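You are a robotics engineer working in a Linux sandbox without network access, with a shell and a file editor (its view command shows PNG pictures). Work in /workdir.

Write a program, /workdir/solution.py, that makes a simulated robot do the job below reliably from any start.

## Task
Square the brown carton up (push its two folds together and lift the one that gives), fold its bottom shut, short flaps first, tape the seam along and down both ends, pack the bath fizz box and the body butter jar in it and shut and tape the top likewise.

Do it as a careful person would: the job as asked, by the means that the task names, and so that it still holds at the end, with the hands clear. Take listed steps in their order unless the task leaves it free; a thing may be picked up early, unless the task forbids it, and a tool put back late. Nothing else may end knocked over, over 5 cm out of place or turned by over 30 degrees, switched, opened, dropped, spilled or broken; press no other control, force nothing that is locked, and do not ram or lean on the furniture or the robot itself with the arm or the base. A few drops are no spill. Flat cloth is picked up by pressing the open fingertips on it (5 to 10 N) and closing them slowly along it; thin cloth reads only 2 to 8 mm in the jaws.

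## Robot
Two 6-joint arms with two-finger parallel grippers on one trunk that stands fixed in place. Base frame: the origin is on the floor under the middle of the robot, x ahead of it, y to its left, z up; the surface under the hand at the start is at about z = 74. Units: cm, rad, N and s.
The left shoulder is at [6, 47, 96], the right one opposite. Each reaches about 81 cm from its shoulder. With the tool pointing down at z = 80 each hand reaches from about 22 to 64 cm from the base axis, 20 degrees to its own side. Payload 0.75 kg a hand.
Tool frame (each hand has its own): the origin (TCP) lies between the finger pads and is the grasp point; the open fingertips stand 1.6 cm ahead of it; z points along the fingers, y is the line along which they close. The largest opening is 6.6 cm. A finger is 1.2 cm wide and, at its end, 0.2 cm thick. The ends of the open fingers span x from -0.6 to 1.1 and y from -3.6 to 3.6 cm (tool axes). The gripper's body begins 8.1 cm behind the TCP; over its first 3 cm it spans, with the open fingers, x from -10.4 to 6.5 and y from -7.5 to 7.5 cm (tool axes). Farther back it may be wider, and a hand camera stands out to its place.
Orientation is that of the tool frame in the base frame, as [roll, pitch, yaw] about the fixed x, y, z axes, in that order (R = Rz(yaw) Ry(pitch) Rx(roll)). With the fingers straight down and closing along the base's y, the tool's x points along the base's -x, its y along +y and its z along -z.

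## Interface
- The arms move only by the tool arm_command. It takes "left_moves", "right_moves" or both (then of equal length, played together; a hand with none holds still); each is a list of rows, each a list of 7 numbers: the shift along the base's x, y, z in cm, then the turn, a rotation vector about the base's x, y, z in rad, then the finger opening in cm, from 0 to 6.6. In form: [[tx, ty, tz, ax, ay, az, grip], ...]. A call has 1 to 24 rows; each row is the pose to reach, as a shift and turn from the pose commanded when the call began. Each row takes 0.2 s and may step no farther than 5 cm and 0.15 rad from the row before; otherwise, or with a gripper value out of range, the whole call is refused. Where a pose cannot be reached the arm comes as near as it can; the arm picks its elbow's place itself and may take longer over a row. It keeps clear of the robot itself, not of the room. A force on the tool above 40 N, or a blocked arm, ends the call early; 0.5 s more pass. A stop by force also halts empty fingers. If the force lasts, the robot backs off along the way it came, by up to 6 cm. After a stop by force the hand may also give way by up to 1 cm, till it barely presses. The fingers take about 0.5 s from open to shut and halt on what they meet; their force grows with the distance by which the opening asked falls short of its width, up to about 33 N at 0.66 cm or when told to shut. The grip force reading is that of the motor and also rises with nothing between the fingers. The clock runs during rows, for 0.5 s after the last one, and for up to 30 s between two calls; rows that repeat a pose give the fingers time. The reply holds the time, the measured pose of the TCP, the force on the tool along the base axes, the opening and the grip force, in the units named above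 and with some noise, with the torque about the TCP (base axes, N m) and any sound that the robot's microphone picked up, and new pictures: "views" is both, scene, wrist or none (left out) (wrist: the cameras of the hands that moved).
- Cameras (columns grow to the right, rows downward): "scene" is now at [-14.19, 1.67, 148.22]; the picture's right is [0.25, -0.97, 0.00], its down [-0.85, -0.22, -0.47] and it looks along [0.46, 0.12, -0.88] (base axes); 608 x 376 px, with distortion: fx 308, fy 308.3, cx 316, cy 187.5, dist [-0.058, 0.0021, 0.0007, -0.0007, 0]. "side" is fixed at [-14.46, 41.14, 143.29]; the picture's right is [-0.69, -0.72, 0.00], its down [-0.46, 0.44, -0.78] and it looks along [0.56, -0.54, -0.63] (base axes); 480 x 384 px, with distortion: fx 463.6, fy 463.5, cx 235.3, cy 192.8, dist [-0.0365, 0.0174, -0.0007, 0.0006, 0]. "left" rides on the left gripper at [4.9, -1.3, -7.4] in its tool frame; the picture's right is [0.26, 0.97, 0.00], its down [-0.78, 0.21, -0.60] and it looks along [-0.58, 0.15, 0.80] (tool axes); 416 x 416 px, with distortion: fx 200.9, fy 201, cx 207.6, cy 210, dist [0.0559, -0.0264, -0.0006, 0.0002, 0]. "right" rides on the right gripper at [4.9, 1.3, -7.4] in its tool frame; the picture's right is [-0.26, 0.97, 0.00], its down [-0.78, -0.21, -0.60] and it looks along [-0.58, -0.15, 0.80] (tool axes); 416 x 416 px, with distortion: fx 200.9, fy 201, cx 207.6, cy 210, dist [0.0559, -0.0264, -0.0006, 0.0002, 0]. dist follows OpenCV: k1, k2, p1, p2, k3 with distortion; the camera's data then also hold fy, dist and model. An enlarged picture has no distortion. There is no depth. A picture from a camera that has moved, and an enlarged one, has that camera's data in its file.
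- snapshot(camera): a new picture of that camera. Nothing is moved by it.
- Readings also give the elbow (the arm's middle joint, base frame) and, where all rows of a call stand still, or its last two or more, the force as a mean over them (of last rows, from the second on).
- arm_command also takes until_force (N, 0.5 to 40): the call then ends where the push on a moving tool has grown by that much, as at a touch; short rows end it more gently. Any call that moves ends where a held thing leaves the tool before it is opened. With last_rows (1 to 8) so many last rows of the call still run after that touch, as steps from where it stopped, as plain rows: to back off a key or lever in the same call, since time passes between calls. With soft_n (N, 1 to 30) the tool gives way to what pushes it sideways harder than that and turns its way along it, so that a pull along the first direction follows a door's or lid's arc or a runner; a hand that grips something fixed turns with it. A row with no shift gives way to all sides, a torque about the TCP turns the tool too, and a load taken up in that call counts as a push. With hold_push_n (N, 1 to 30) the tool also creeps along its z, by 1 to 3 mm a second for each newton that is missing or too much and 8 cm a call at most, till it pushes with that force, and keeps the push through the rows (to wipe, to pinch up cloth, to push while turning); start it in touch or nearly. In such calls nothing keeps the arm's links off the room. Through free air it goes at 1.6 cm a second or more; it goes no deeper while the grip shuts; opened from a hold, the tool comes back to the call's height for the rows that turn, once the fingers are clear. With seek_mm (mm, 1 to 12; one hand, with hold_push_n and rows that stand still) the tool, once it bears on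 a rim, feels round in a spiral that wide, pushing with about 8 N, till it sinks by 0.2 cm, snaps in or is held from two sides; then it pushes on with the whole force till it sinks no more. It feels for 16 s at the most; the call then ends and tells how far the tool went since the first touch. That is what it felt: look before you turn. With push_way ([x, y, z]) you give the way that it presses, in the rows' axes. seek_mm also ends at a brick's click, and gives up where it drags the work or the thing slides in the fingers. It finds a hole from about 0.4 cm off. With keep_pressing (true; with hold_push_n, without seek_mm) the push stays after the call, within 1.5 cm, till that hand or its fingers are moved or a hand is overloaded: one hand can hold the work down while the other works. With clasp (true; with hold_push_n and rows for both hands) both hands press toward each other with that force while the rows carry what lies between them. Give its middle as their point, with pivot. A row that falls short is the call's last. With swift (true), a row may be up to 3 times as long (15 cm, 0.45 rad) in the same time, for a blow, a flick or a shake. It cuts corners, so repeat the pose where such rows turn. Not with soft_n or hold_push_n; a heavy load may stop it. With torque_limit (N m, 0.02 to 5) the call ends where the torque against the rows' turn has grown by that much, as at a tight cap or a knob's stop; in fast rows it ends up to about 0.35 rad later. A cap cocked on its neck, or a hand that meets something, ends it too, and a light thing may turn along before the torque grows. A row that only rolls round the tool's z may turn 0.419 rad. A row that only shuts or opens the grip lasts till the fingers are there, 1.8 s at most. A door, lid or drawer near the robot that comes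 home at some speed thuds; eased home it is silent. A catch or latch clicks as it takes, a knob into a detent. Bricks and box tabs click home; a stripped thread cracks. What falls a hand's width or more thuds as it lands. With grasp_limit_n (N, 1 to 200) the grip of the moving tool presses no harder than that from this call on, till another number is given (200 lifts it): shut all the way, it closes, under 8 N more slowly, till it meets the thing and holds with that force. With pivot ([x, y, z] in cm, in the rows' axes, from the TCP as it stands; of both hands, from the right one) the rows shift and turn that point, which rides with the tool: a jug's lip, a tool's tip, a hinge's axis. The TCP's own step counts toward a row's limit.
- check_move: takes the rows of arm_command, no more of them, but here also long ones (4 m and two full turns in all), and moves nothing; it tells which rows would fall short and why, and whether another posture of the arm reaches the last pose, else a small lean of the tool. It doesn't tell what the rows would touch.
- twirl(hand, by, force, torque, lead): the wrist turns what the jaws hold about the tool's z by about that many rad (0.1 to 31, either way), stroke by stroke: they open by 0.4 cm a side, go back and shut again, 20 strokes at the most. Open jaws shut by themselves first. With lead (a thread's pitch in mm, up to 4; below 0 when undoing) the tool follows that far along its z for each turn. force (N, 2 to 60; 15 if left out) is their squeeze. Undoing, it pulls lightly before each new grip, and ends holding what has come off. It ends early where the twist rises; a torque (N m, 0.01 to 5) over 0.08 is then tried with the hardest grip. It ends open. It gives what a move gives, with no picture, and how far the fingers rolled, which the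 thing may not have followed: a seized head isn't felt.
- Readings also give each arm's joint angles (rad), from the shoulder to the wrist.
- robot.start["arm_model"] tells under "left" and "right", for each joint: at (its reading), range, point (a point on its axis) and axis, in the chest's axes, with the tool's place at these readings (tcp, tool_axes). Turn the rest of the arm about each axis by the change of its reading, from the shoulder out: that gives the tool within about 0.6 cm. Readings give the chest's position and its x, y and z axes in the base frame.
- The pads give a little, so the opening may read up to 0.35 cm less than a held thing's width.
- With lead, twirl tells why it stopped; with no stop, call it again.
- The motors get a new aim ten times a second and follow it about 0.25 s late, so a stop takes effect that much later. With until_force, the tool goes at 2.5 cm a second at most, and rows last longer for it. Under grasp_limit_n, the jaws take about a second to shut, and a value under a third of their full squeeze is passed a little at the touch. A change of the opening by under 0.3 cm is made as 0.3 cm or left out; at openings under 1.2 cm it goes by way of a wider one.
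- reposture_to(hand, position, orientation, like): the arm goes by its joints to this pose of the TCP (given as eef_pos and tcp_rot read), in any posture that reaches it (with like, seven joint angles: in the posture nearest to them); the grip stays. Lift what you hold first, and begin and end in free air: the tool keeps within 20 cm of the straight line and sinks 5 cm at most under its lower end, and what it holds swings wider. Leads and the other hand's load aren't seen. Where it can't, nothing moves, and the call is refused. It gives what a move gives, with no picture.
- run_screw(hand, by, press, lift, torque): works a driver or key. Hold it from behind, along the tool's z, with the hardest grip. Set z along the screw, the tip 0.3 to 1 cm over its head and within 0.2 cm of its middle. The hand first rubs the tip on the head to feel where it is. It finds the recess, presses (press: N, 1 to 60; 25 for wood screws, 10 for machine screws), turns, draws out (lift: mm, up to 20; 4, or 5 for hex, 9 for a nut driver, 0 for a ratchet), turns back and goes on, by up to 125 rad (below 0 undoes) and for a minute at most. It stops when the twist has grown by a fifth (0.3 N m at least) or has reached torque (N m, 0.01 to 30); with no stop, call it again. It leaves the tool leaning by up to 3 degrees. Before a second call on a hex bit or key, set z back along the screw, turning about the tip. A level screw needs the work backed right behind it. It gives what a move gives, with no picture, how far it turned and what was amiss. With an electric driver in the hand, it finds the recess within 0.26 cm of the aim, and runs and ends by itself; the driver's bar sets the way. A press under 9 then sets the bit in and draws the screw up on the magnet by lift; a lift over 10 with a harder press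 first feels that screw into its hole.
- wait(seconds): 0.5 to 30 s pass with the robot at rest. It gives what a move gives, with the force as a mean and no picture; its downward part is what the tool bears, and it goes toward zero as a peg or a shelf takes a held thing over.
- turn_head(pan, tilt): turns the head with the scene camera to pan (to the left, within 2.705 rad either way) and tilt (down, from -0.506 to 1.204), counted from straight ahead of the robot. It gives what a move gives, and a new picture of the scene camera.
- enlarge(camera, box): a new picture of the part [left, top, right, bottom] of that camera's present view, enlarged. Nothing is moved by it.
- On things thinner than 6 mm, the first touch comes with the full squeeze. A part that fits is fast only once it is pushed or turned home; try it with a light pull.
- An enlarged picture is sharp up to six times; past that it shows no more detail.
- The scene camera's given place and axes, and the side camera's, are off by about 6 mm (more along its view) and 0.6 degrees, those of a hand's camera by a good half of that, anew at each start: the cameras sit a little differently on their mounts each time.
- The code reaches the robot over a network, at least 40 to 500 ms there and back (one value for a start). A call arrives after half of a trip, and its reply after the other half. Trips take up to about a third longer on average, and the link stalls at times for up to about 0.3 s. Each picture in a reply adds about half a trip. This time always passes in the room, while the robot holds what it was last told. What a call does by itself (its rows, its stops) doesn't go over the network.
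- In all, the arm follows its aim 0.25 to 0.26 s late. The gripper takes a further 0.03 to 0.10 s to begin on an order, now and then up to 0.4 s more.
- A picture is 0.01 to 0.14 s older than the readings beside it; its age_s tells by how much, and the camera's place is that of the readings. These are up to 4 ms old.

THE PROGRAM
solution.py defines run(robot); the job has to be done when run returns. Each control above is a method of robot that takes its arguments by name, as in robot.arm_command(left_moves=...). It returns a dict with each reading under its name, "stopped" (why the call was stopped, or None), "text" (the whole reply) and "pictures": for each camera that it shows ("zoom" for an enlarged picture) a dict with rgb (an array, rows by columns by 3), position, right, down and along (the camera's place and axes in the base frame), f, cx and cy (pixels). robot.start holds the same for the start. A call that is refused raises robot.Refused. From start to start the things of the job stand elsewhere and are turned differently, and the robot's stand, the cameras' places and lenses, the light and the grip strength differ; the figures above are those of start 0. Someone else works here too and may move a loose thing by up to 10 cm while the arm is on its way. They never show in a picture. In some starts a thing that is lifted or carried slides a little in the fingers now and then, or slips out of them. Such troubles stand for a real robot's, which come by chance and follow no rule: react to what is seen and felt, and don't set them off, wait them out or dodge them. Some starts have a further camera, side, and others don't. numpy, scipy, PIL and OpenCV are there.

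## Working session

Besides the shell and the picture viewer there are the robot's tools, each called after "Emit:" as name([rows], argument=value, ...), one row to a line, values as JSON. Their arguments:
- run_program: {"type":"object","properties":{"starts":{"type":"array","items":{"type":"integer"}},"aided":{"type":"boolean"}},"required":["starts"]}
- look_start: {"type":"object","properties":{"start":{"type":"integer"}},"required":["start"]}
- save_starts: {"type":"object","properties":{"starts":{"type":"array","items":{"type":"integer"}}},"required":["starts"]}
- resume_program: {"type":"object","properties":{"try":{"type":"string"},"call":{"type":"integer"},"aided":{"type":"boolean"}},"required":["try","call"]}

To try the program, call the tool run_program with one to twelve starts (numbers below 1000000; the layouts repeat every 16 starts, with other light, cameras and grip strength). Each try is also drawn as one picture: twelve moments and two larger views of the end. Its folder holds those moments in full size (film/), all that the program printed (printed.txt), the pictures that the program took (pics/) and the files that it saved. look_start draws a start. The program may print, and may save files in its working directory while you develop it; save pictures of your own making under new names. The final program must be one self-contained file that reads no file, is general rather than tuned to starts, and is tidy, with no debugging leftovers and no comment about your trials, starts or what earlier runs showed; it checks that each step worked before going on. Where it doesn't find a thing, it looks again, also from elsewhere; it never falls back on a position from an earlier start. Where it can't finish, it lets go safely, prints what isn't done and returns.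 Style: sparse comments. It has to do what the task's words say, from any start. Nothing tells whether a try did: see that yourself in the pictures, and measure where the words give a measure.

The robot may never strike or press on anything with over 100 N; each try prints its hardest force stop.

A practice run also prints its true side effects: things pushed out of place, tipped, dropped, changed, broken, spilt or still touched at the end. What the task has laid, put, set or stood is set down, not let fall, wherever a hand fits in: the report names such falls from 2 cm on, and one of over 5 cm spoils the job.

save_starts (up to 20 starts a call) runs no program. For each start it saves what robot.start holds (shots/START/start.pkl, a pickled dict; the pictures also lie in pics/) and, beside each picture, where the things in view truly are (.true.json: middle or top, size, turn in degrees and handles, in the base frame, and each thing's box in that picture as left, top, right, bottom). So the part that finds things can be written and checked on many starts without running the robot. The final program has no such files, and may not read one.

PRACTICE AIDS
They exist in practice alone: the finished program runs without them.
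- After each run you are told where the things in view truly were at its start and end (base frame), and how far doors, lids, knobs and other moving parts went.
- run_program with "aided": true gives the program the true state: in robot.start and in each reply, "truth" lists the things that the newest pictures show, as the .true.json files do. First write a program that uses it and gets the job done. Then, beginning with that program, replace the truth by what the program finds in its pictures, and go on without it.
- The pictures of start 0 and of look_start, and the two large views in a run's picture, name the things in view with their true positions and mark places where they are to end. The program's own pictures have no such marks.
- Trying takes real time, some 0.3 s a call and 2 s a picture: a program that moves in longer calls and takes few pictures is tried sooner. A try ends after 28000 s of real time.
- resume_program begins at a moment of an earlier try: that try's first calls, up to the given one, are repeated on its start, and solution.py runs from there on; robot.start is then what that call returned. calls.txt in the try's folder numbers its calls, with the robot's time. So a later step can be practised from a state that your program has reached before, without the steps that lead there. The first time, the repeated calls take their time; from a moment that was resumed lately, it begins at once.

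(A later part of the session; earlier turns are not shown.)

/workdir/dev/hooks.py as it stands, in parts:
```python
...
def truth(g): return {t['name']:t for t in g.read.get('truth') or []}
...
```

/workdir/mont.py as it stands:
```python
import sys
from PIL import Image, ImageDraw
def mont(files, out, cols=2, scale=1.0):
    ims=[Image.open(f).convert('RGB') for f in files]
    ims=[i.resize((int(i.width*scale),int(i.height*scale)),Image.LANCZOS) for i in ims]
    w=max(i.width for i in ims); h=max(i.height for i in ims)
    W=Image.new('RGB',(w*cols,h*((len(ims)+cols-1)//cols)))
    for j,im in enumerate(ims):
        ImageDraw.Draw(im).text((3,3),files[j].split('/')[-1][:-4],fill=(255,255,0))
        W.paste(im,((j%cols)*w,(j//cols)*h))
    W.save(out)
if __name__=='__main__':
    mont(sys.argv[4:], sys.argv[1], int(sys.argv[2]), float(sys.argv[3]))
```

```bash
cd /workdir && for s in 14 7 0; do echo "--- $s"; grep "^open_up" runs/046_start$s/log.txt | sed -n 3,30p | sed 's/the force on the tool passed its l.*//; s/open_up://' | cut -c1-175 | head -16; done
```

```text
--- 14
11 t=27 c=34.1,-22.8,74.6 y-0 th=2 e1z=-0.00 | l 34.5,-2.6,76.0 e=0.4,0.2,0.0 F=8,-13,-7 | r 34.0,-42.9,75.9 e=-0.1,-0.1,-0.1 F=-7,1,4 
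12 t=29 c=34.1,-22.8,74.6 y-0 th=2 e1z=-0.00 | l 34.7,-2.8,74.4 e=0.6,0.0,0.9 F=-9,12,14 | r 34.5,-43.1,74.0 e=0.5,-0.3,0.5 F=-15,-2,29 
14 t=30 c=34.1,-22.8,74.6 y-0 th=2 e1z=-0.00 | l 34.1,-3.5,74.6 e=0.0,0.5,0.0 F=-10,13,4 | r 34.2,-41.7,74.2 e=0.1,-0.1,-0.1 F=4,-2,6 
16 t=32 c=34.1,-22.6,74.7 y-0 th=2 e1z=-0.00 | l 34.3,-4.6,74.5 e=0.3,0.6,-0.1 F=-10,18,5 | r 34.1,-40.8,74.1 e=0.0,-0.4,-0.3 F=5,-5,0 
16 t=32 c=34.1,-22.6,74.7 y-1 th=2 e1z=-0.00 | l 34.5,-4.6,74.5 e=0.4,0.8,-0.1 F=-11,24,8 | r 34.2,-40.9,74.1 e=0.1,-0.7,-0.3 F=6,-10,0 
19 t=35 c=33.9,-22.6,76.1 y-2 th=13 e1z=-0.00 | l 34.7,-4.8,74.5 e=0.6,0.8,-0.1 F=-11,27,10 | r 33.9,-40.6,77.2 e=-0.1,-0.7,-0.4 F=-2,-10,-9 
20 t=36 c=33.9,-22.7,76.2 y-2 th=14 e1z=-0.00 | l 34.9,-4.9,74.4 e=0.8,1.1,-0.1 F=-13,30,11 | r 34.1,-40.7,77.5 e=0.1,-1.1,-0.3 F=-3,-13,-7 
30 t=37 c=34.2,-22.1,77.4 y-2 th=24 e1z=-0.00 | l 34.9,-4.7,74.5 e=0.9,0.7,0.1 F=11,-11,-5 | r 34.5,-39.7,79.9 e=0.4,-0.6,-0.0 F=-1,-6,-8 
31 t=39 c=34.0,-21.9,82.0 y-2 th=55 e1z=-0.28 | l 34.7,-5.7,80.3 e=0.7,0.8,-0.3 F=0,3,-8 | r 34.2,-38.2,83.1 e=0.2,-0.2,-0.1 F=-1,-3,-9 
32 t=42 c=34.0,-22.2,88.0 y-1 th=104 e1z=-0.69 | l 34.5,-10.8,88.6 e=0.4,0.4,0.0 F=1,0,-6 | r 34.5,-33.9,86.7 e=0.5,-0.4,0.3 F=0,-4,-4 
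33 t=44 c=34.4,-22.2,90.5 y-1 th=135 e1z=-0.87 | l 34.7,-14.6,92.3 e=0.6,0.5,-0.3 F=-12,26,-2 | r 34.8,-29.7,87.9 e=0.7,-0.3,0.5 F=-7,-10,13 
35 t=58 c=34.7,-22.8,85.7 y2 th=97 e1z=-1.00 | l 34.3,-14.8,94.6 e=0.2,0.3,0.2 F=-12,20,-4 | r 34.6,-30.0,74.9 e=0.5,-0.3,-0.1 F=-8,-2,7 
37 t=60 c=34.6,-22.7,84.8 y1 th=90 e1z=-1.00 | l 34.6,-8.7,94.7 e=0.5,0.3,0.2 F=11,-18,0 | r 34.0,-33.8,76.8 e=-0.0,-0.1,-0.2 F=5,1,-11 
39 t=62 c=34.6,-22.7,84.8 y1 th=90 e1z=-1.00 | l 34.5,-5.7,102.9 e=0.4,0.4,0.4 F=0,-1,-6 | r 34.1,-36.9,99.1 e=0.0,-0.2,0.1 F=1,1,-8 
41 t=66 c=34.6,-22.7,84.8 y1 th=90 e1z=-1.00 | l 27.9,20.5,106.1 e=-0.1,0.5,0.7 F=8,-10,4 | r 28.3,-28.5,105.6 e=0.3,-0.1,0.1 F=1,-0,-5 
--- 7
11 t=44 c=34.4,-9.7,74.6 y-1 th=2 e1z=0.00 | l 34.6,10.2,75.7 e=-0.2,-0.1,-0.3 F=5,-4,0 | r 34.0,-29.6,75.9 e=-0.0,0.1,-0.1 F=4,-0,5 
12 t=47 c=34.4,-9.7,74.6 y-1 th=2 e1z=0.00 | l 34.5,10.1,74.1 e=0.0,-0.1,0.0 F=1,-1,6 | r 33.9,-29.6,74.4 e=0.0,0.0,-0.0 F=2,1,6  STOP row 7 (right hand): 
14 t=48 c=34.4,-9.7,74.6 y-1 th=2 e1z=0.00 | l 34.9,9.3,74.1 e=0.1,0.1,-0.1 F=-10,14,14 | r 34.1,-28.5,74.7 e=0.1,0.0,-0.1 F=-8,-4,6 
16 t=50 c=34.4,-9.4,74.7 y-2 th=2 e1z=-0.00 | l 35.1,8.4,74.1 e=0.3,0.5,-0.1 F=-8,15,10 | r 34.1,-27.8,74.5 e=-0.0,-0.5,-0.3 F=-9,-10,5 
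16 t=50 c=34.4,-9.4,74.7 y-2 th=2 e1z=-0.00 | l 35.1,8.4,74.1 e=0.4,0.8,-0.1 F=-9,21,12 | r 34.2,-27.8,74.4 e=0.1,-0.8,-0.4 F=-9,-16,5 
19 t=53 c=34.4,-9.4,76.4 y-2 th=2 e1z=0.09 | l 35.2,8.3,74.1 e=0.4,0.8,-0.1 F=-9,21,14 | r 34.0,-27.6,77.6 e=-0.1,-0.7,-0.4 F=-3,-11,-8 
20 t=54 c=34.4,-9.5,76.4 y-2 th=2 e1z=0.09 | l 35.3,8.2,74.1 e=0.5,1.1,-0.1 F=-10,25,16 | r 34.0,-27.6,77.6 e=-0.1,-1.1,-0.6 F=-2,-17,-8 
30 t=55 c=34.5,-9.0,77.3 y-2 th=2 e1z=0.14 | l 35.3,8.6,74.1 e=0.5,0.9,-0.3 F=8,1,-3 | r 34.2,-27.0,79.5 e=0.1,-0.9,-0.4 F=-2,-15,-7 
31 t=58 c=34.7,-8.6,81.1 y-2 th=2 e1z=0.10 | l 35.5,9.1,78.6 e=0.8,2.4,-2.0 F=3,19,-10 | r 34.3,-26.7,82.5 e=0.2,-1.8,-0.7 F=-3,-26,-8 
32 t=59 c=35.1,-8.5,82.3 y-2 th=2 e1z=0.10 | l 35.8,9.2,79.9 e=0.0,-0.0,-0.1 F=2,-1,0 | r 34.8,-26.7,83.6 e=-0.0,0.0,0.0 F=5,1,2  STOP row 5 (right hand): 
33 t=61 c=36.4,-8.0,83.7 y-5 th=12 e1z=-0.03 pitch=2 | l 38.2,9.6,82.3 e=0.0,-0.0,-0.1 F=1,2,2 | r 35.0,-26.1,84.0 e=-0.0,0.0,0.0 F=4,-0,1  STOP row 9 (left hand): 
35 t=79 c=34.0,-9.6,85.7 y-1 th=96 e1z=-1.00 | l 34.2,-2.2,95.0 e=-0.4,-0.3,0.6 F=-6,10,9 | r 34.4,-17.1,74.8 e=0.1,-0.5,-0.2 F=-10,-15,14 
37 t=82 c=33.9,-6.6,84.3 y-1 th=71 e1z=-0.95 | l 34.1,4.2,93.9 e=-0.6,0.1,-0.6 F=9,-10,1 | r 33.9,-20.8,76.6 e=-0.3,-0.2,-0.4 F=8,4,-10 
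39 t=84 c=34.4,3.2,79.6 y-2 th=43 e1z=0.00 | l 34.1,7.3,101.9 e=-0.7,0.2,-0.6 F=1,-2,-7 | r 34.0,-23.8,98.9 e=-0.1,-0.2,-0.2 F=-1,1,-8 
41 t=87 c=34.4,3.2,79.6 y-2 th=43 e1z=0.00 | l 27.2,20.3,104.9 e=-0.8,0.3,-0.5 F=8,-8,4 | r 27.6,-28.4,105.5 e=-0.4,0.0,0.0 F=-0,-0,-7 
--- 0
11 t=44 c=34.6,-14.3,74.7 y2 th=2 e1z=0.00 | l 34.3,5.8,75.8 e=0.2,0.0,-0.2 F=-3,3,-4 | r 35.1,-34.2,75.9 e=-0.1,0.1,-0.1 F=2,-1,4 
12 t=46 c=34.6,-14.3,74.7 y2 th=2 e1z=0.00 | l 34.5,5.5,74.5 e=-0.0,-0.1,0.1 F=2,-3,0 | r 35.0,-34.2,74.3 e=0.1,0.0,0.0 F=-3,-4,10  STOP row 7 (right hand): 
14 t=48 c=34.6,-14.3,74.7 y2 th=2 e1z=0.00 | l 34.1,4.5,74.5 e=-0.1,-0.0,-0.1 F=-8,10,4 | r 35.4,-33.0,74.6 e=0.2,0.1,-0.0 F=-7,-2,4 
16 t=49 c=34.6,-14.2,74.7 y1 th=2 e1z=-0.00 | l 34.4,4.0,74.5 e=0.2,0.7,-0.1 F=-12,22,12 | r 35.6,-32.6,74.4 e=0.4,-0.7,-0.2 F=-6,-14,5 
16 t=50 c=34.6,-14.3,74.7 y1 th=2 e1z=-0.00 | l 34.5,3.9,74.5 e=0.3,0.9,-0.1 F=-11,28,15 | r 35.6,-32.6,74.4 e=0.5,-1.0,-0.2 F=-6,-18,5 
19 t=52 c=34.7,-14.2,76.1 y0 th=13 e1z=-0.00 | l 34.6,3.8,74.5 e=0.5,0.9,-0.1 F=-11,24,15 | r 35.4,-32.3,77.7 e=0.3,-0.8,-0.2 F=0,-13,-7 
20 t=54 c=34.7,-14.3,76.2 y0 th=14 e1z=-0.00 | l 34.7,3.7,74.5 e=0.6,1.2,-0.1 F=-12,32,19 | r 35.5,-32.3,77.8 e=0.3,-1.2,-0.2 F=-1,-20,-4 
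30 t=55 c=34.8,-14.0,77.2 y0 th=22 e1z=-0.00 | l 34.8,3.7,74.5 e=0.6,0.6,0.1 F=7,2,8 | r 35.5,-31.7,79.8 e=0.4,-1.0,-0.1 F=-2,-16,-5 
31 t=57 c=34.7,-13.7,81.6 y0 th=52 e1z=-0.27 | l 34.6,2.7,80.0 e=0.4,0.8,-0.6 F=-2,10,-6 | r 35.4,-30.0,83.2 e=0.3,-0.5,0.0 F=-1,-9,-4 
32 t=60 c=34.6,-13.8,88.2 y1 th=106 e1z=-0.69 | l 34.5,-2.4,88.7 e=0.1,0.3,0.2 F=1,3,-5 | r 35.5,-25.1,87.5 e=0.5,-0.2,1.1 F=-1,-8,5 
33 t=62 c=34.7,-13.6,90.5 y1 th=135 e1z=-0.86 | l 34.5,-6.1,92.1 e=0.0,0.6,-0.5 F=-10,22,1 | r 35.6,-21.2,88.8 e=0.7,-0.3,1.4 F=-16,-21,25 
35 t=74 c=34.7,-13.4,90.3 y0 th=128 e1z=-0.89 | l 34.3,-5.1,92.8 e=0.0,0.0,-0.0 F=-4,6,0 | r 35.5,-21.8,87.8 e=0.0,0.0,0.0 F=-2,-2,-4  STOP row 4 (right hand): 
37 t=76 c=30.2,-8.9,81.8 y-5 th=80 e1z=0.00 | l 34.2,0.7,92.2 e=0.1,-0.1,-0.7 F=8,-11,-2 | r 35.8,-25.6,90.3 e=0.2,0.2,0.5 F=9,4,-4 
39 t=78 c=30.2,-8.9,81.8 y-5 th=80 e1z=0.00 | l 34.1,3.7,100.6 e=0.1,-0.2,-0.3 F=-0,-1,-7 | r 35.9,-28.9,112.4 e=0.2,-0.1,0.7 F=0,1,-6 
41 t=82 c=30.2,-8.9,81.8 y-5 th=80 e1z=0.00 | l 28.1,19.7,105.7 e=0.0,-0.2,0.3 F=8,-9,4 | r 28.1,-28.3,106.3 e=0.1,0.1,0.8 F=7,3,3 
```

```bash
cd /workdir && python3 - <<'EOF'
import json
for l in open('runs/046_start14/truth.jsonl'):
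    d=json.loads(l)
for t in d['truth']:
    if 'carton' in t['name'] and 'bottom' not in t['name']: print({k:v for k,v in t.items() if k not in('box','moves','shut_open')})
EOF
ls runs/046_start14/img*; python3 mont.py pics/m.png 2 1 runs/046_start14/img_010.png runs/046_start14/img_011.png runs/046_start13/img_00[0-3].png 2>&1 | tail -1
```

```text
{'name': 'brown carton', 'centre': [34.5, -15.0, 84.8], 'size': [21.0, 8.6, 0.4], 'yaw': -89.0, 'tilt': 90, 'foot_top_z': [74.4, 95.3]}
{'name': 'brown carton inside', 'top': [30.9, -22.7, 84.9], 'size': [19.8, 13.8], 'yaw': -89.0}
{'name': 'brown carton left wall', 'centre': [34.6, -22.7, 95.5], 'axis': [-1.0, -0.02, 0.0], 'pivot': [34.8, -30.2, 95.4], 'now': 90.0}
{'name': 'brown carton left top flap', 'centre': [42.4, -22.5, 95.5], 'handles': [[45.3, -22.5, 95.5]], 'axis': [-0.02, 1.0, 0.0], 'pivot': [38.5, -22.6, 95.5], 'now': 0.0}
{'name': 'brown carton front top flap', 'centre': [42.6, -14.8, 84.8], 'handles': [[45.6, -14.8, 84.8]], 'axis': [0.0, 0.0, -1.0], 'pivot': [38.8, -14.9, 84.8], 'now': -0.0}
{'name': 'brown carton back wall', 'centre': [34.8, -30.4, 84.9], 'axis': [-1.0, -0.02, 0.0], 'pivot': [34.8, -30.2, 74.4], 'now': 90.0}
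{'name': 'brown carton back top flap', 'centre': [42.9, -30.2, 84.9], 'handles': [[45.9, -30.1, 84.9]], 'axis': [0.0, 0.0, 1.0], 'pivot': [39.1, -30.3, 84.9], 'now': 0.0}
{'name': 'brown carton right wall', 'centre': [34.6, -22.7, 74.2], 'axis': [-1.0, -0.02, 0.0], 'pivot': [34.5, -15.2, 74.3], 'now': 90.0}
{'name': 'brown carton right top flap', 'centre': [42.4, -22.5, 74.2], 'handles': [[45.3, -22.4, 74.2]], 'axis': [0.02, -1.0, 0.0], 'pivot': [38.5, -22.6, 74.2], 'now': -0.0}
runs/046_start14/img_000.png
runs/046_start14/img_001.png
runs/046_start14/img_002.png
runs/046_start14/img_003.png
runs/046_start14/img_004.png
runs/046_start14/img_005.png
runs/046_start14/img_006.png
runs/046_start14/img_007.png
runs/046_start14/img_008.png
runs/046_start14/img_009.png
runs/046_start14/img_010.png
runs/046_start14/img_011.png
```

View /workdir/pics/m.png

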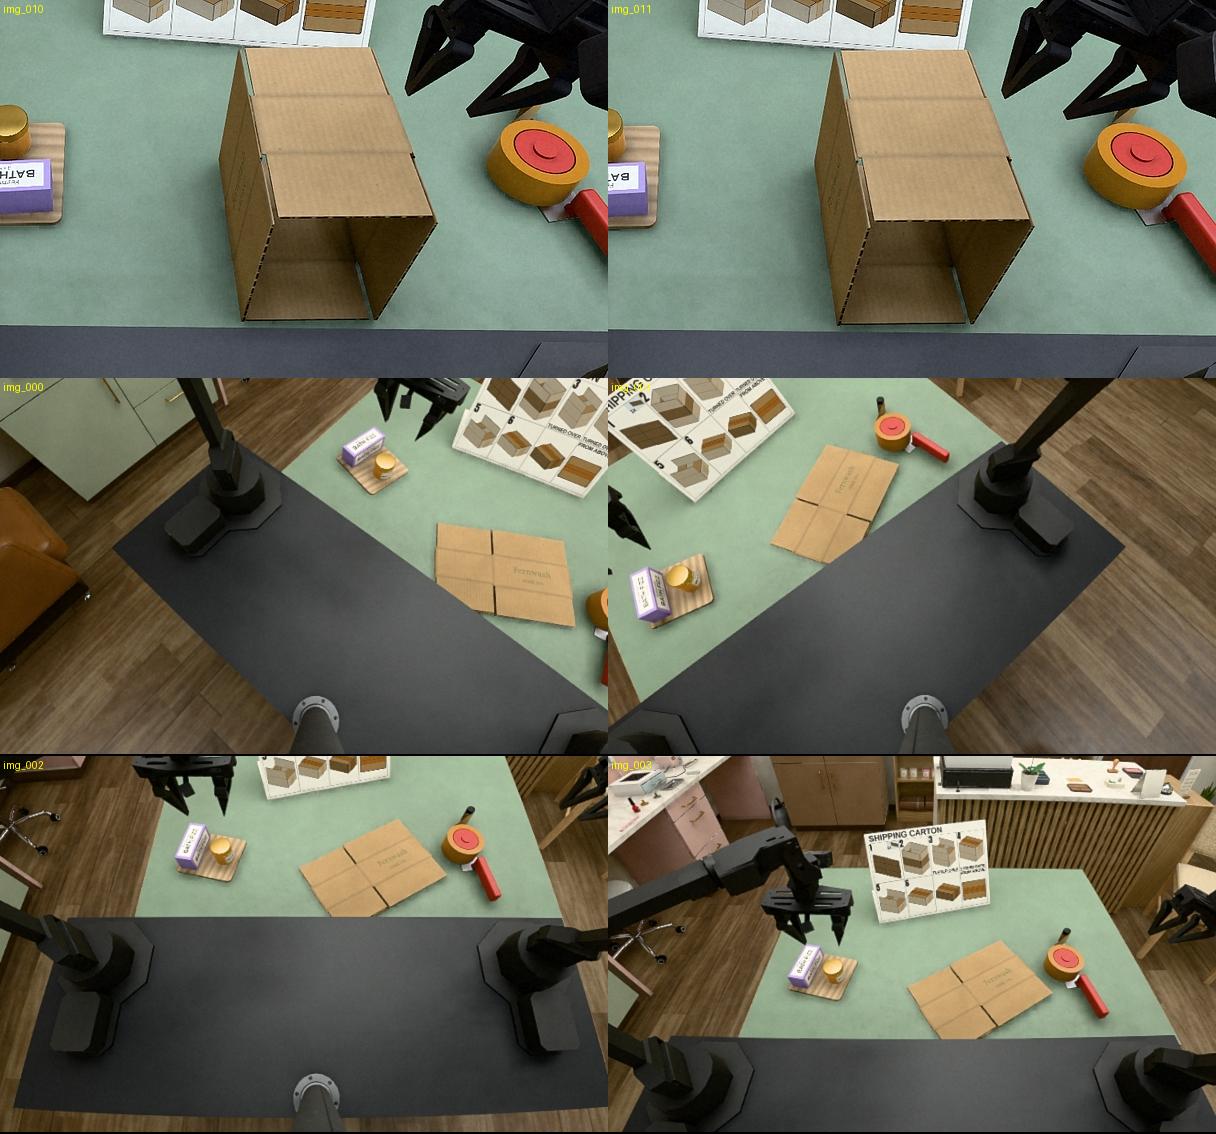

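```bash
cd /workdir && cat dev/core.py dev/things.py
```

```text
from dataclasses import dataclass, replace

import cv2
import numpy as np
from scipy.spatial.transform import Rotation as Rot

HANDS = ('left', 'right')
X, Y, Z = np.eye(3)
TIP = 1.6


class Trouble(Exception):
    """A step that cannot be carried out."""


def vec(*v):
    return np.array(v, float)


def unit(v):
    v = np.asarray(v, float)
    return v / np.linalg.norm(v)


def expm(w):
    return cv2.Rodrigues(np.asarray(w, float))[0]


def logm(R):
    return Rot.from_matrix(R).as_rotvec()


def turn(axis, deg):
    return expm(unit(axis) * np.radians(deg))


def heading(deg):
    return turn(Z, deg) @ X


def frame(z, x=None, y=None):
    z = unit(z)
    if x is None:
        x = np.cross(y, z)
    x = unit(x - z * (x @ z))
    return np.column_stack([x, np.cross(z, x), z])


DOWN = frame(-Z, y=Y)


def about_y(a):
    return expm(Y * a)


def about_z(a):
    return expm(Z * a)


class Arm:
    """Kinematics of one arm, and the lag that friction gives its joints."""

    def __init__(self, start, side):
        model = start['arm_model'][side]
        self.used = [i for i, a in enumerate(model['axis']) if np.any(a)]
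        points = np.array(model['point'])[self.used] + start['chest position']
        self.limits = np.array(model['range'])[self.used]
        self.shoulder = points[1]
        self.upper = np.linalg.norm(points[2] - points[1])
        self.fore = np.linalg.norm(points[4] - points[2])
        self.hand = np.linalg.norm(vec(*model['tcp']) + start['chest position'] - points[4])
        rise = (points[2] - points[1])[2] / self.upper
        self.crook = np.arccos(rise) - model['at'][self.used[1]]
        self.sense = np.sign(model['axis'][0][2])
        self.grip = start[side + '_opening']
        self.trim = np.zeros(6)

    def links(self, q):
        """Elbow, wrist, and the tool's position and orientation."""
        s = self.sense
        base = about_z(s * q[0])
        fore = base @ about_y(q[1] + q[2])
        R = fore @ about_z(s * q[3]) @ about_y(q[4]) @ about_z(s * q[5])
        elbow = self.shoulder + self.upper * (base @ about_y(q[1] + self.crook))[:, 2]
        wrist = elbow + self.fore * fore[:, 2]
        return elbow, wrist, wrist + self.hand * R[:, 2], R

    def fk(self, q):
        return self.links(q)[2:]

    def ik(self, p, R, bend=1):
        """Joints with the wrist bent the given way, or None."""
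        w = p - self.hand * R[:, 2] - self.shoulder
        d, a, b = np.linalg.norm(w), self.upper, self.fore
        if not 10 < d < a + b - 0.5:
            return None
        aim, drop = np.arctan2(w[1], w[0]), np.arccos(w[2] / d)
        q2 = drop - np.arccos((a * a + d * d - b * b) / (2 * a * d)) - self.crook
        pitch = drop + np.arccos((b * b + d * d - a * a) / (2 * b * d))
        M = (about_z(aim) @ about_y(pitch)).T @ R
        s = self.sense
        q = vec(s * aim, q2, pitch - q2, s * np.arctan2(bend * M[1, 2], bend * M[0, 2]),
                bend * np.arccos(np.clip(M[2, 2], -1, 1)), s * np.arctan2(bend * M[2, 1], -bend * M[2, 0]))
        return q if self.slack(q) > 0.04 else None

    def within(self, p, R, grip):
        """Draws a pose that is a little too far away back toward the shoulder."""
        back = unit(self.shoulder + self.hand * R[:, 2] - p)
        for d in np.arange(0, 4, 0.25):
            if self.nearest(p + (d - 0.25) * back, R, self.q) is not None:
                return p + d * back, R, grip
        return p, R, grip

    def slack(self, q):
        return min((q - self.limits[:, 0]).min(), (self.limits[:, 1] - q).min())

    def nearest(self, p, R, q):
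        found = [s for s in (self.ik(p, R, 1), self.ik(p, R, -1)) if s is not None]
        return min(found, key=lambda s: np.abs(s - q).max(), default=None)

    def lag_band(self, q):
        reach = np.hypot(*(self.links(q)[1] - self.shoulder)[:2])
        return vec(-4, 0, -4, -6, -6, -4) / 1e3, vec(4, 8 + 0.8 * reach, 17, 6, 7, 4) / 1e3


class Rig:
    """Cartesian moves of both arms, with their friction made up for."""

    def __init__(self, robot):
        self.robot = robot
        self.read = robot.start
        self.cams = dict(robot.start.get('pictures') or {})
        self.arm = {h: Arm(robot.start, h) for h in HANDS}
        for h in HANDS:
            self.sync(h)

    def pos(self, h):
        return vec(*self.read[h + '_eef_pos'])

    def rot(self, h):
        return Rot.from_euler('xyz', self.read[h + '_tcp_rot']).as_matrix()

    def tip(self, h):
        return self.pos(h) + TIP * self.rot(h)[:, 2]

    def joints(self, h):
        return np.array(self.read[h + '_joint angles'])[self.arm[h].used]

    def force(self, h):
        return vec(*self.read[h + '_force'])

    def opening(self, h):
        return self.read[h + '_opening']

    def lag(self, h):
        return self.pos(h) - self.arm[h].p

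    def take(self, reply):
        if 'left_eef_pos' in reply:
            self.read = reply
        self.cams.update(reply.get('pictures') or {})
        return reply

    def sync(self, h):
        """After a stop the arm holds where it is."""
        a = self.arm[h]
        a.q = self.joints(h)
        a.off = np.mean(a.lag_band(a.q), axis=0)
        a.p, a.R = a.fk(a.q)
        a.sent = a.fk(a.q - a.off - a.trim)

    def repose(self, h, q=None):
        """Goes to these joints by the robot's own means; the commanded pose is then known."""
        a = self.arm[h]
        q = self.joints(h) if q is None else q
        p, R = a.fk(q)
        like = np.zeros(7)
        like[a.used] = q
        self.take(self.robot.reposture_to(hand=h, position=p.tolist(), like=like.tolist(),
                                          orientation=Rot.from_matrix(R).as_euler('xyz').tolist()))
        self.sync(h)
        a.sent, a.off = (p, R), a.q - q - a.trim

    def stretch(self, start, aim, speed, spin, free):
        """Joints, row by row: along a straight line, or (`free`) by the joints."""
        ends = {h: self.arm[h].fk(q) for h, q in start.items()}
        swing = {h: logm(aim[h][1] @ ends[h][1].T) for h in start}

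        def joints(h, k, near):
            a, (p, R) = self.arm[h], ends[h]
            if free:
                q = a.ik(*aim[h][:2], np.sign(start[h][4]))
                q = None if q is None else start[h] + (q - start[h]) * k
            else:
                q = a.nearest(p + (aim[h][0] - p) * k, expm(swing[h] * k) @ R, near)
            if q is None:
                raise Trouble(f'the {h} hand cannot reach {np.round(aim[h][0])}')
            return q

        n = max(max(np.linalg.norm(aim[h][0] - ends[h][0]) / speed,
                    np.linalg.norm(swing[h]) / spin) for h in start)
        n = max(1, int(np.ceil(n / 0.2 - 1e-3)))
        rows, done, todo = [start], 0.0, [k / n for k in range(n, 0, -1)]
        while todo:
            row = {h: joints(h, todo[-1], rows[-1][h]) for h in start}
            if max(np.abs(row[h] - rows[-1][h]).max() for h in start) < 0.22:
                rows.append(row)
                done = todo.pop()
            elif todo[-1] - done > 0.002:
                todo.append((done + todo[-1]) / 2)
            else:
                raise Trouble('a wrist would have to flip over')
        return rows[1:]

    def plan(self, paths, speed, spin, free=False):
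        """Rows of (aim, joints, lag, pose to send, grip) for each hand."""
        rows = {h: [] for h in paths}
        last = {h: (self.arm[h].p, self.arm[h].R, self.arm[h].grip) for h in paths}
        q, off = ({h: getattr(self.arm[h], key) for h in paths} for key in ('q', 'off'))
        for step in zip(*paths.values()):
            last = {h: self.arm[h].within(*(old if new is None else new for new, old in zip(s, last[h])))
                    for h, s in zip(paths, step)}
            for row in self.stretch(dict(q), last, speed, spin, free):
                for h, new in row.items():
                    a = self.arm[h]
                    low, high = a.lag_band(new)
                    off[h] = np.clip(off[h] - 6 * (new - q[h]), np.minimum(low, off[h]), np.maximum(high, off[h]))
                    q[h] = new
                    rows[h].append((a.fk(new), new, off[h], a.fk(new - off[h] - a.trim), last[h][2]))
        return rows

    def move(self, paths, speed=14.0, spin=0.55, free=False, **options):
        """Follows lists of (position, orientation, grip), None for 'as it is'. False if stopped."""
        rows = self.plan(paths, min(speed, 20), min(spin, 0.65), free)
        sent = {h: self.arm[h].sent for h in rows}
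        ready = []
        for step in zip(*rows.values()):
            step = dict(zip(rows, step))
            swing = {h: logm(r[3][1] @ sent[h][1].T) for h, r in step.items()}
            n = int(max(max(np.linalg.norm(r[3][0] - sent[h][0]) / 4.9, np.linalg.norm(swing[h]) / 0.148)
                        for h, r in step.items())) + 1
            for k in range(1, n + 1):
                ready.append({h: (*r[:3], (sent[h][0] + (r[3][0] - sent[h][0]) * k / n,
                                           expm(swing[h] * k / n) @ sent[h][1]), r[4])
                              for h, r in step.items()})
            sent = {h: r[3] for h, r in step.items()}
        for i in range(0, len(ready), 24):
            part = ready[i:i + 24]
            moves = {h + '_moves': [[*(r[h][3][0] - self.arm[h].sent[0]).tolist(),
                                     *logm(r[h][3][1] @ self.arm[h].sent[1].T).tolist(),
                                     float(np.clip(r[h][4], 0, 6.6))] for r in part] for h in rows}
            reply = self.take(self.robot.arm_command(**moves, **options))
            for h, r in part[-1].items():
                a = self.arm[h]
                (a.p, a.R), a.q, a.off, a.sent, a.grip = r
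            short = [h for h in rows if any(k.startswith(h + ' hand out of reach') for k in reply)]
            if reply['stopped'] or short:
                for h in rows if reply['stopped'] else short:
                    self.sync(h)
                return False
        return True

    def swing(self, poses, bend, **options):
        """Goes by the joints to poses with the wrists bent the given way."""
        before, after = {}, {}
        for h, (p, R, grip) in poses.items():
            a = self.arm[h]
            q = a.ik(p, R, bend)
            if q is None:
                raise Trouble(f'the {h} hand cannot reach {np.round(p)}')
            if a.q[4] * bend < 0:
                ways = np.clip((bend * vec(-0.3, 0.3) - a.q[4]) / (q[4] - a.q[4]), 0, 1)
                near, after[h] = (a.q + (q - a.q) * k for k in ways)
                before[h] = [(*a.fk(near), grip)]
        if before:
            self.move(before, free=True, **options)
        for h, q in after.items():
            self.repose(h, q)
        return self.move({h: [pose] for h, pose in poses.items()}, free=True, **options)

    def go(self, h, p=None, R=None, grip=None, **options):
        return self.move({h: [(p, R, grip)]}, **options)

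    def shift(self, h, d, **options):
        return self.go(h, self.arm[h].p + d, **options)

    def settle(self, *hands):
        """In free air: takes up what the hands are still off their aims."""
        for h in hands:
            a = self.arm[h]
            now = self.joints(h)
            low, high = a.lag_band(now)
            edge = (a.off <= low + 1e-4) | (a.off >= high - 1e-4)
            a.trim = np.clip(a.trim + (now - a.q) * edge, -0.03, 0.03)
            a.off = a.off + (now - a.q) * ~edge
            a.q = now
        self.move({h: [(None, None, None)] for h in hands})


def project(cam, points):
    d = np.asarray(points, float) - cam['position']
    depth = d @ cam['along']
    x, y = d @ cam['right'] / depth, d @ cam['down'] / depth
    if 'dist' in cam:
        k1, k2, p1, p2, k3 = cam['dist']
        r2 = x * x + y * y
        s = 1 + k1 * r2 + k2 * r2 ** 2 + k3 * r2 ** 3
        x, y = (x * s + 2 * p1 * x * y + p2 * (r2 + 2 * x * x),
                y * s + p1 * (r2 + 2 * y * y) + 2 * p2 * x * y)
    return np.stack([cam['cx'] + cam['f'] * x, cam['cy'] + cam.get('fy', cam['f']) * y], -1)


TABLE = 74.0
SIDE = {'left': 1, 'right': -1}
LYING, BOTTOM_UP, TOP_UP = 0, 90, 270
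ROLLER = vec(23.5, -3.4, 0)


def wrap(deg, period=360):
    return (deg + period / 2) % period - period / 2


def bearing(v):
    return np.degrees(np.arctan2(v[1], v[0]))


@dataclass
class Flat:
    """The flat carton; yaw points from the short panel on top to the long one."""
    mid: np.ndarray
    yaw: float


@dataclass
class Carton:
    """The opened carton. Flaps are the upper left, right, far and near one; 90 is shut."""
    mid: np.ndarray
    yaw: float
    roll: float
    skew: float = 0.0
    flaps: tuple = (0, 0, 0, 0)

    @property
    def U(self):
        return heading(self.yaw)

    @property
    def V(self):
        return heading(self.yaw + 90)

    def at(self, u, v, h):
        """A point along, across and above the middle of the rim."""
        return self.mid + u * self.U + v * self.V + (h + (15.8 if self.roll == BOTTOM_UP else 8.4)) * Z


@dataclass
class Good:
    """A thing to pack: the middle of its top, the heading of its length, and its height."""
    top: np.ndarray
    yaw: float
    height: float
```

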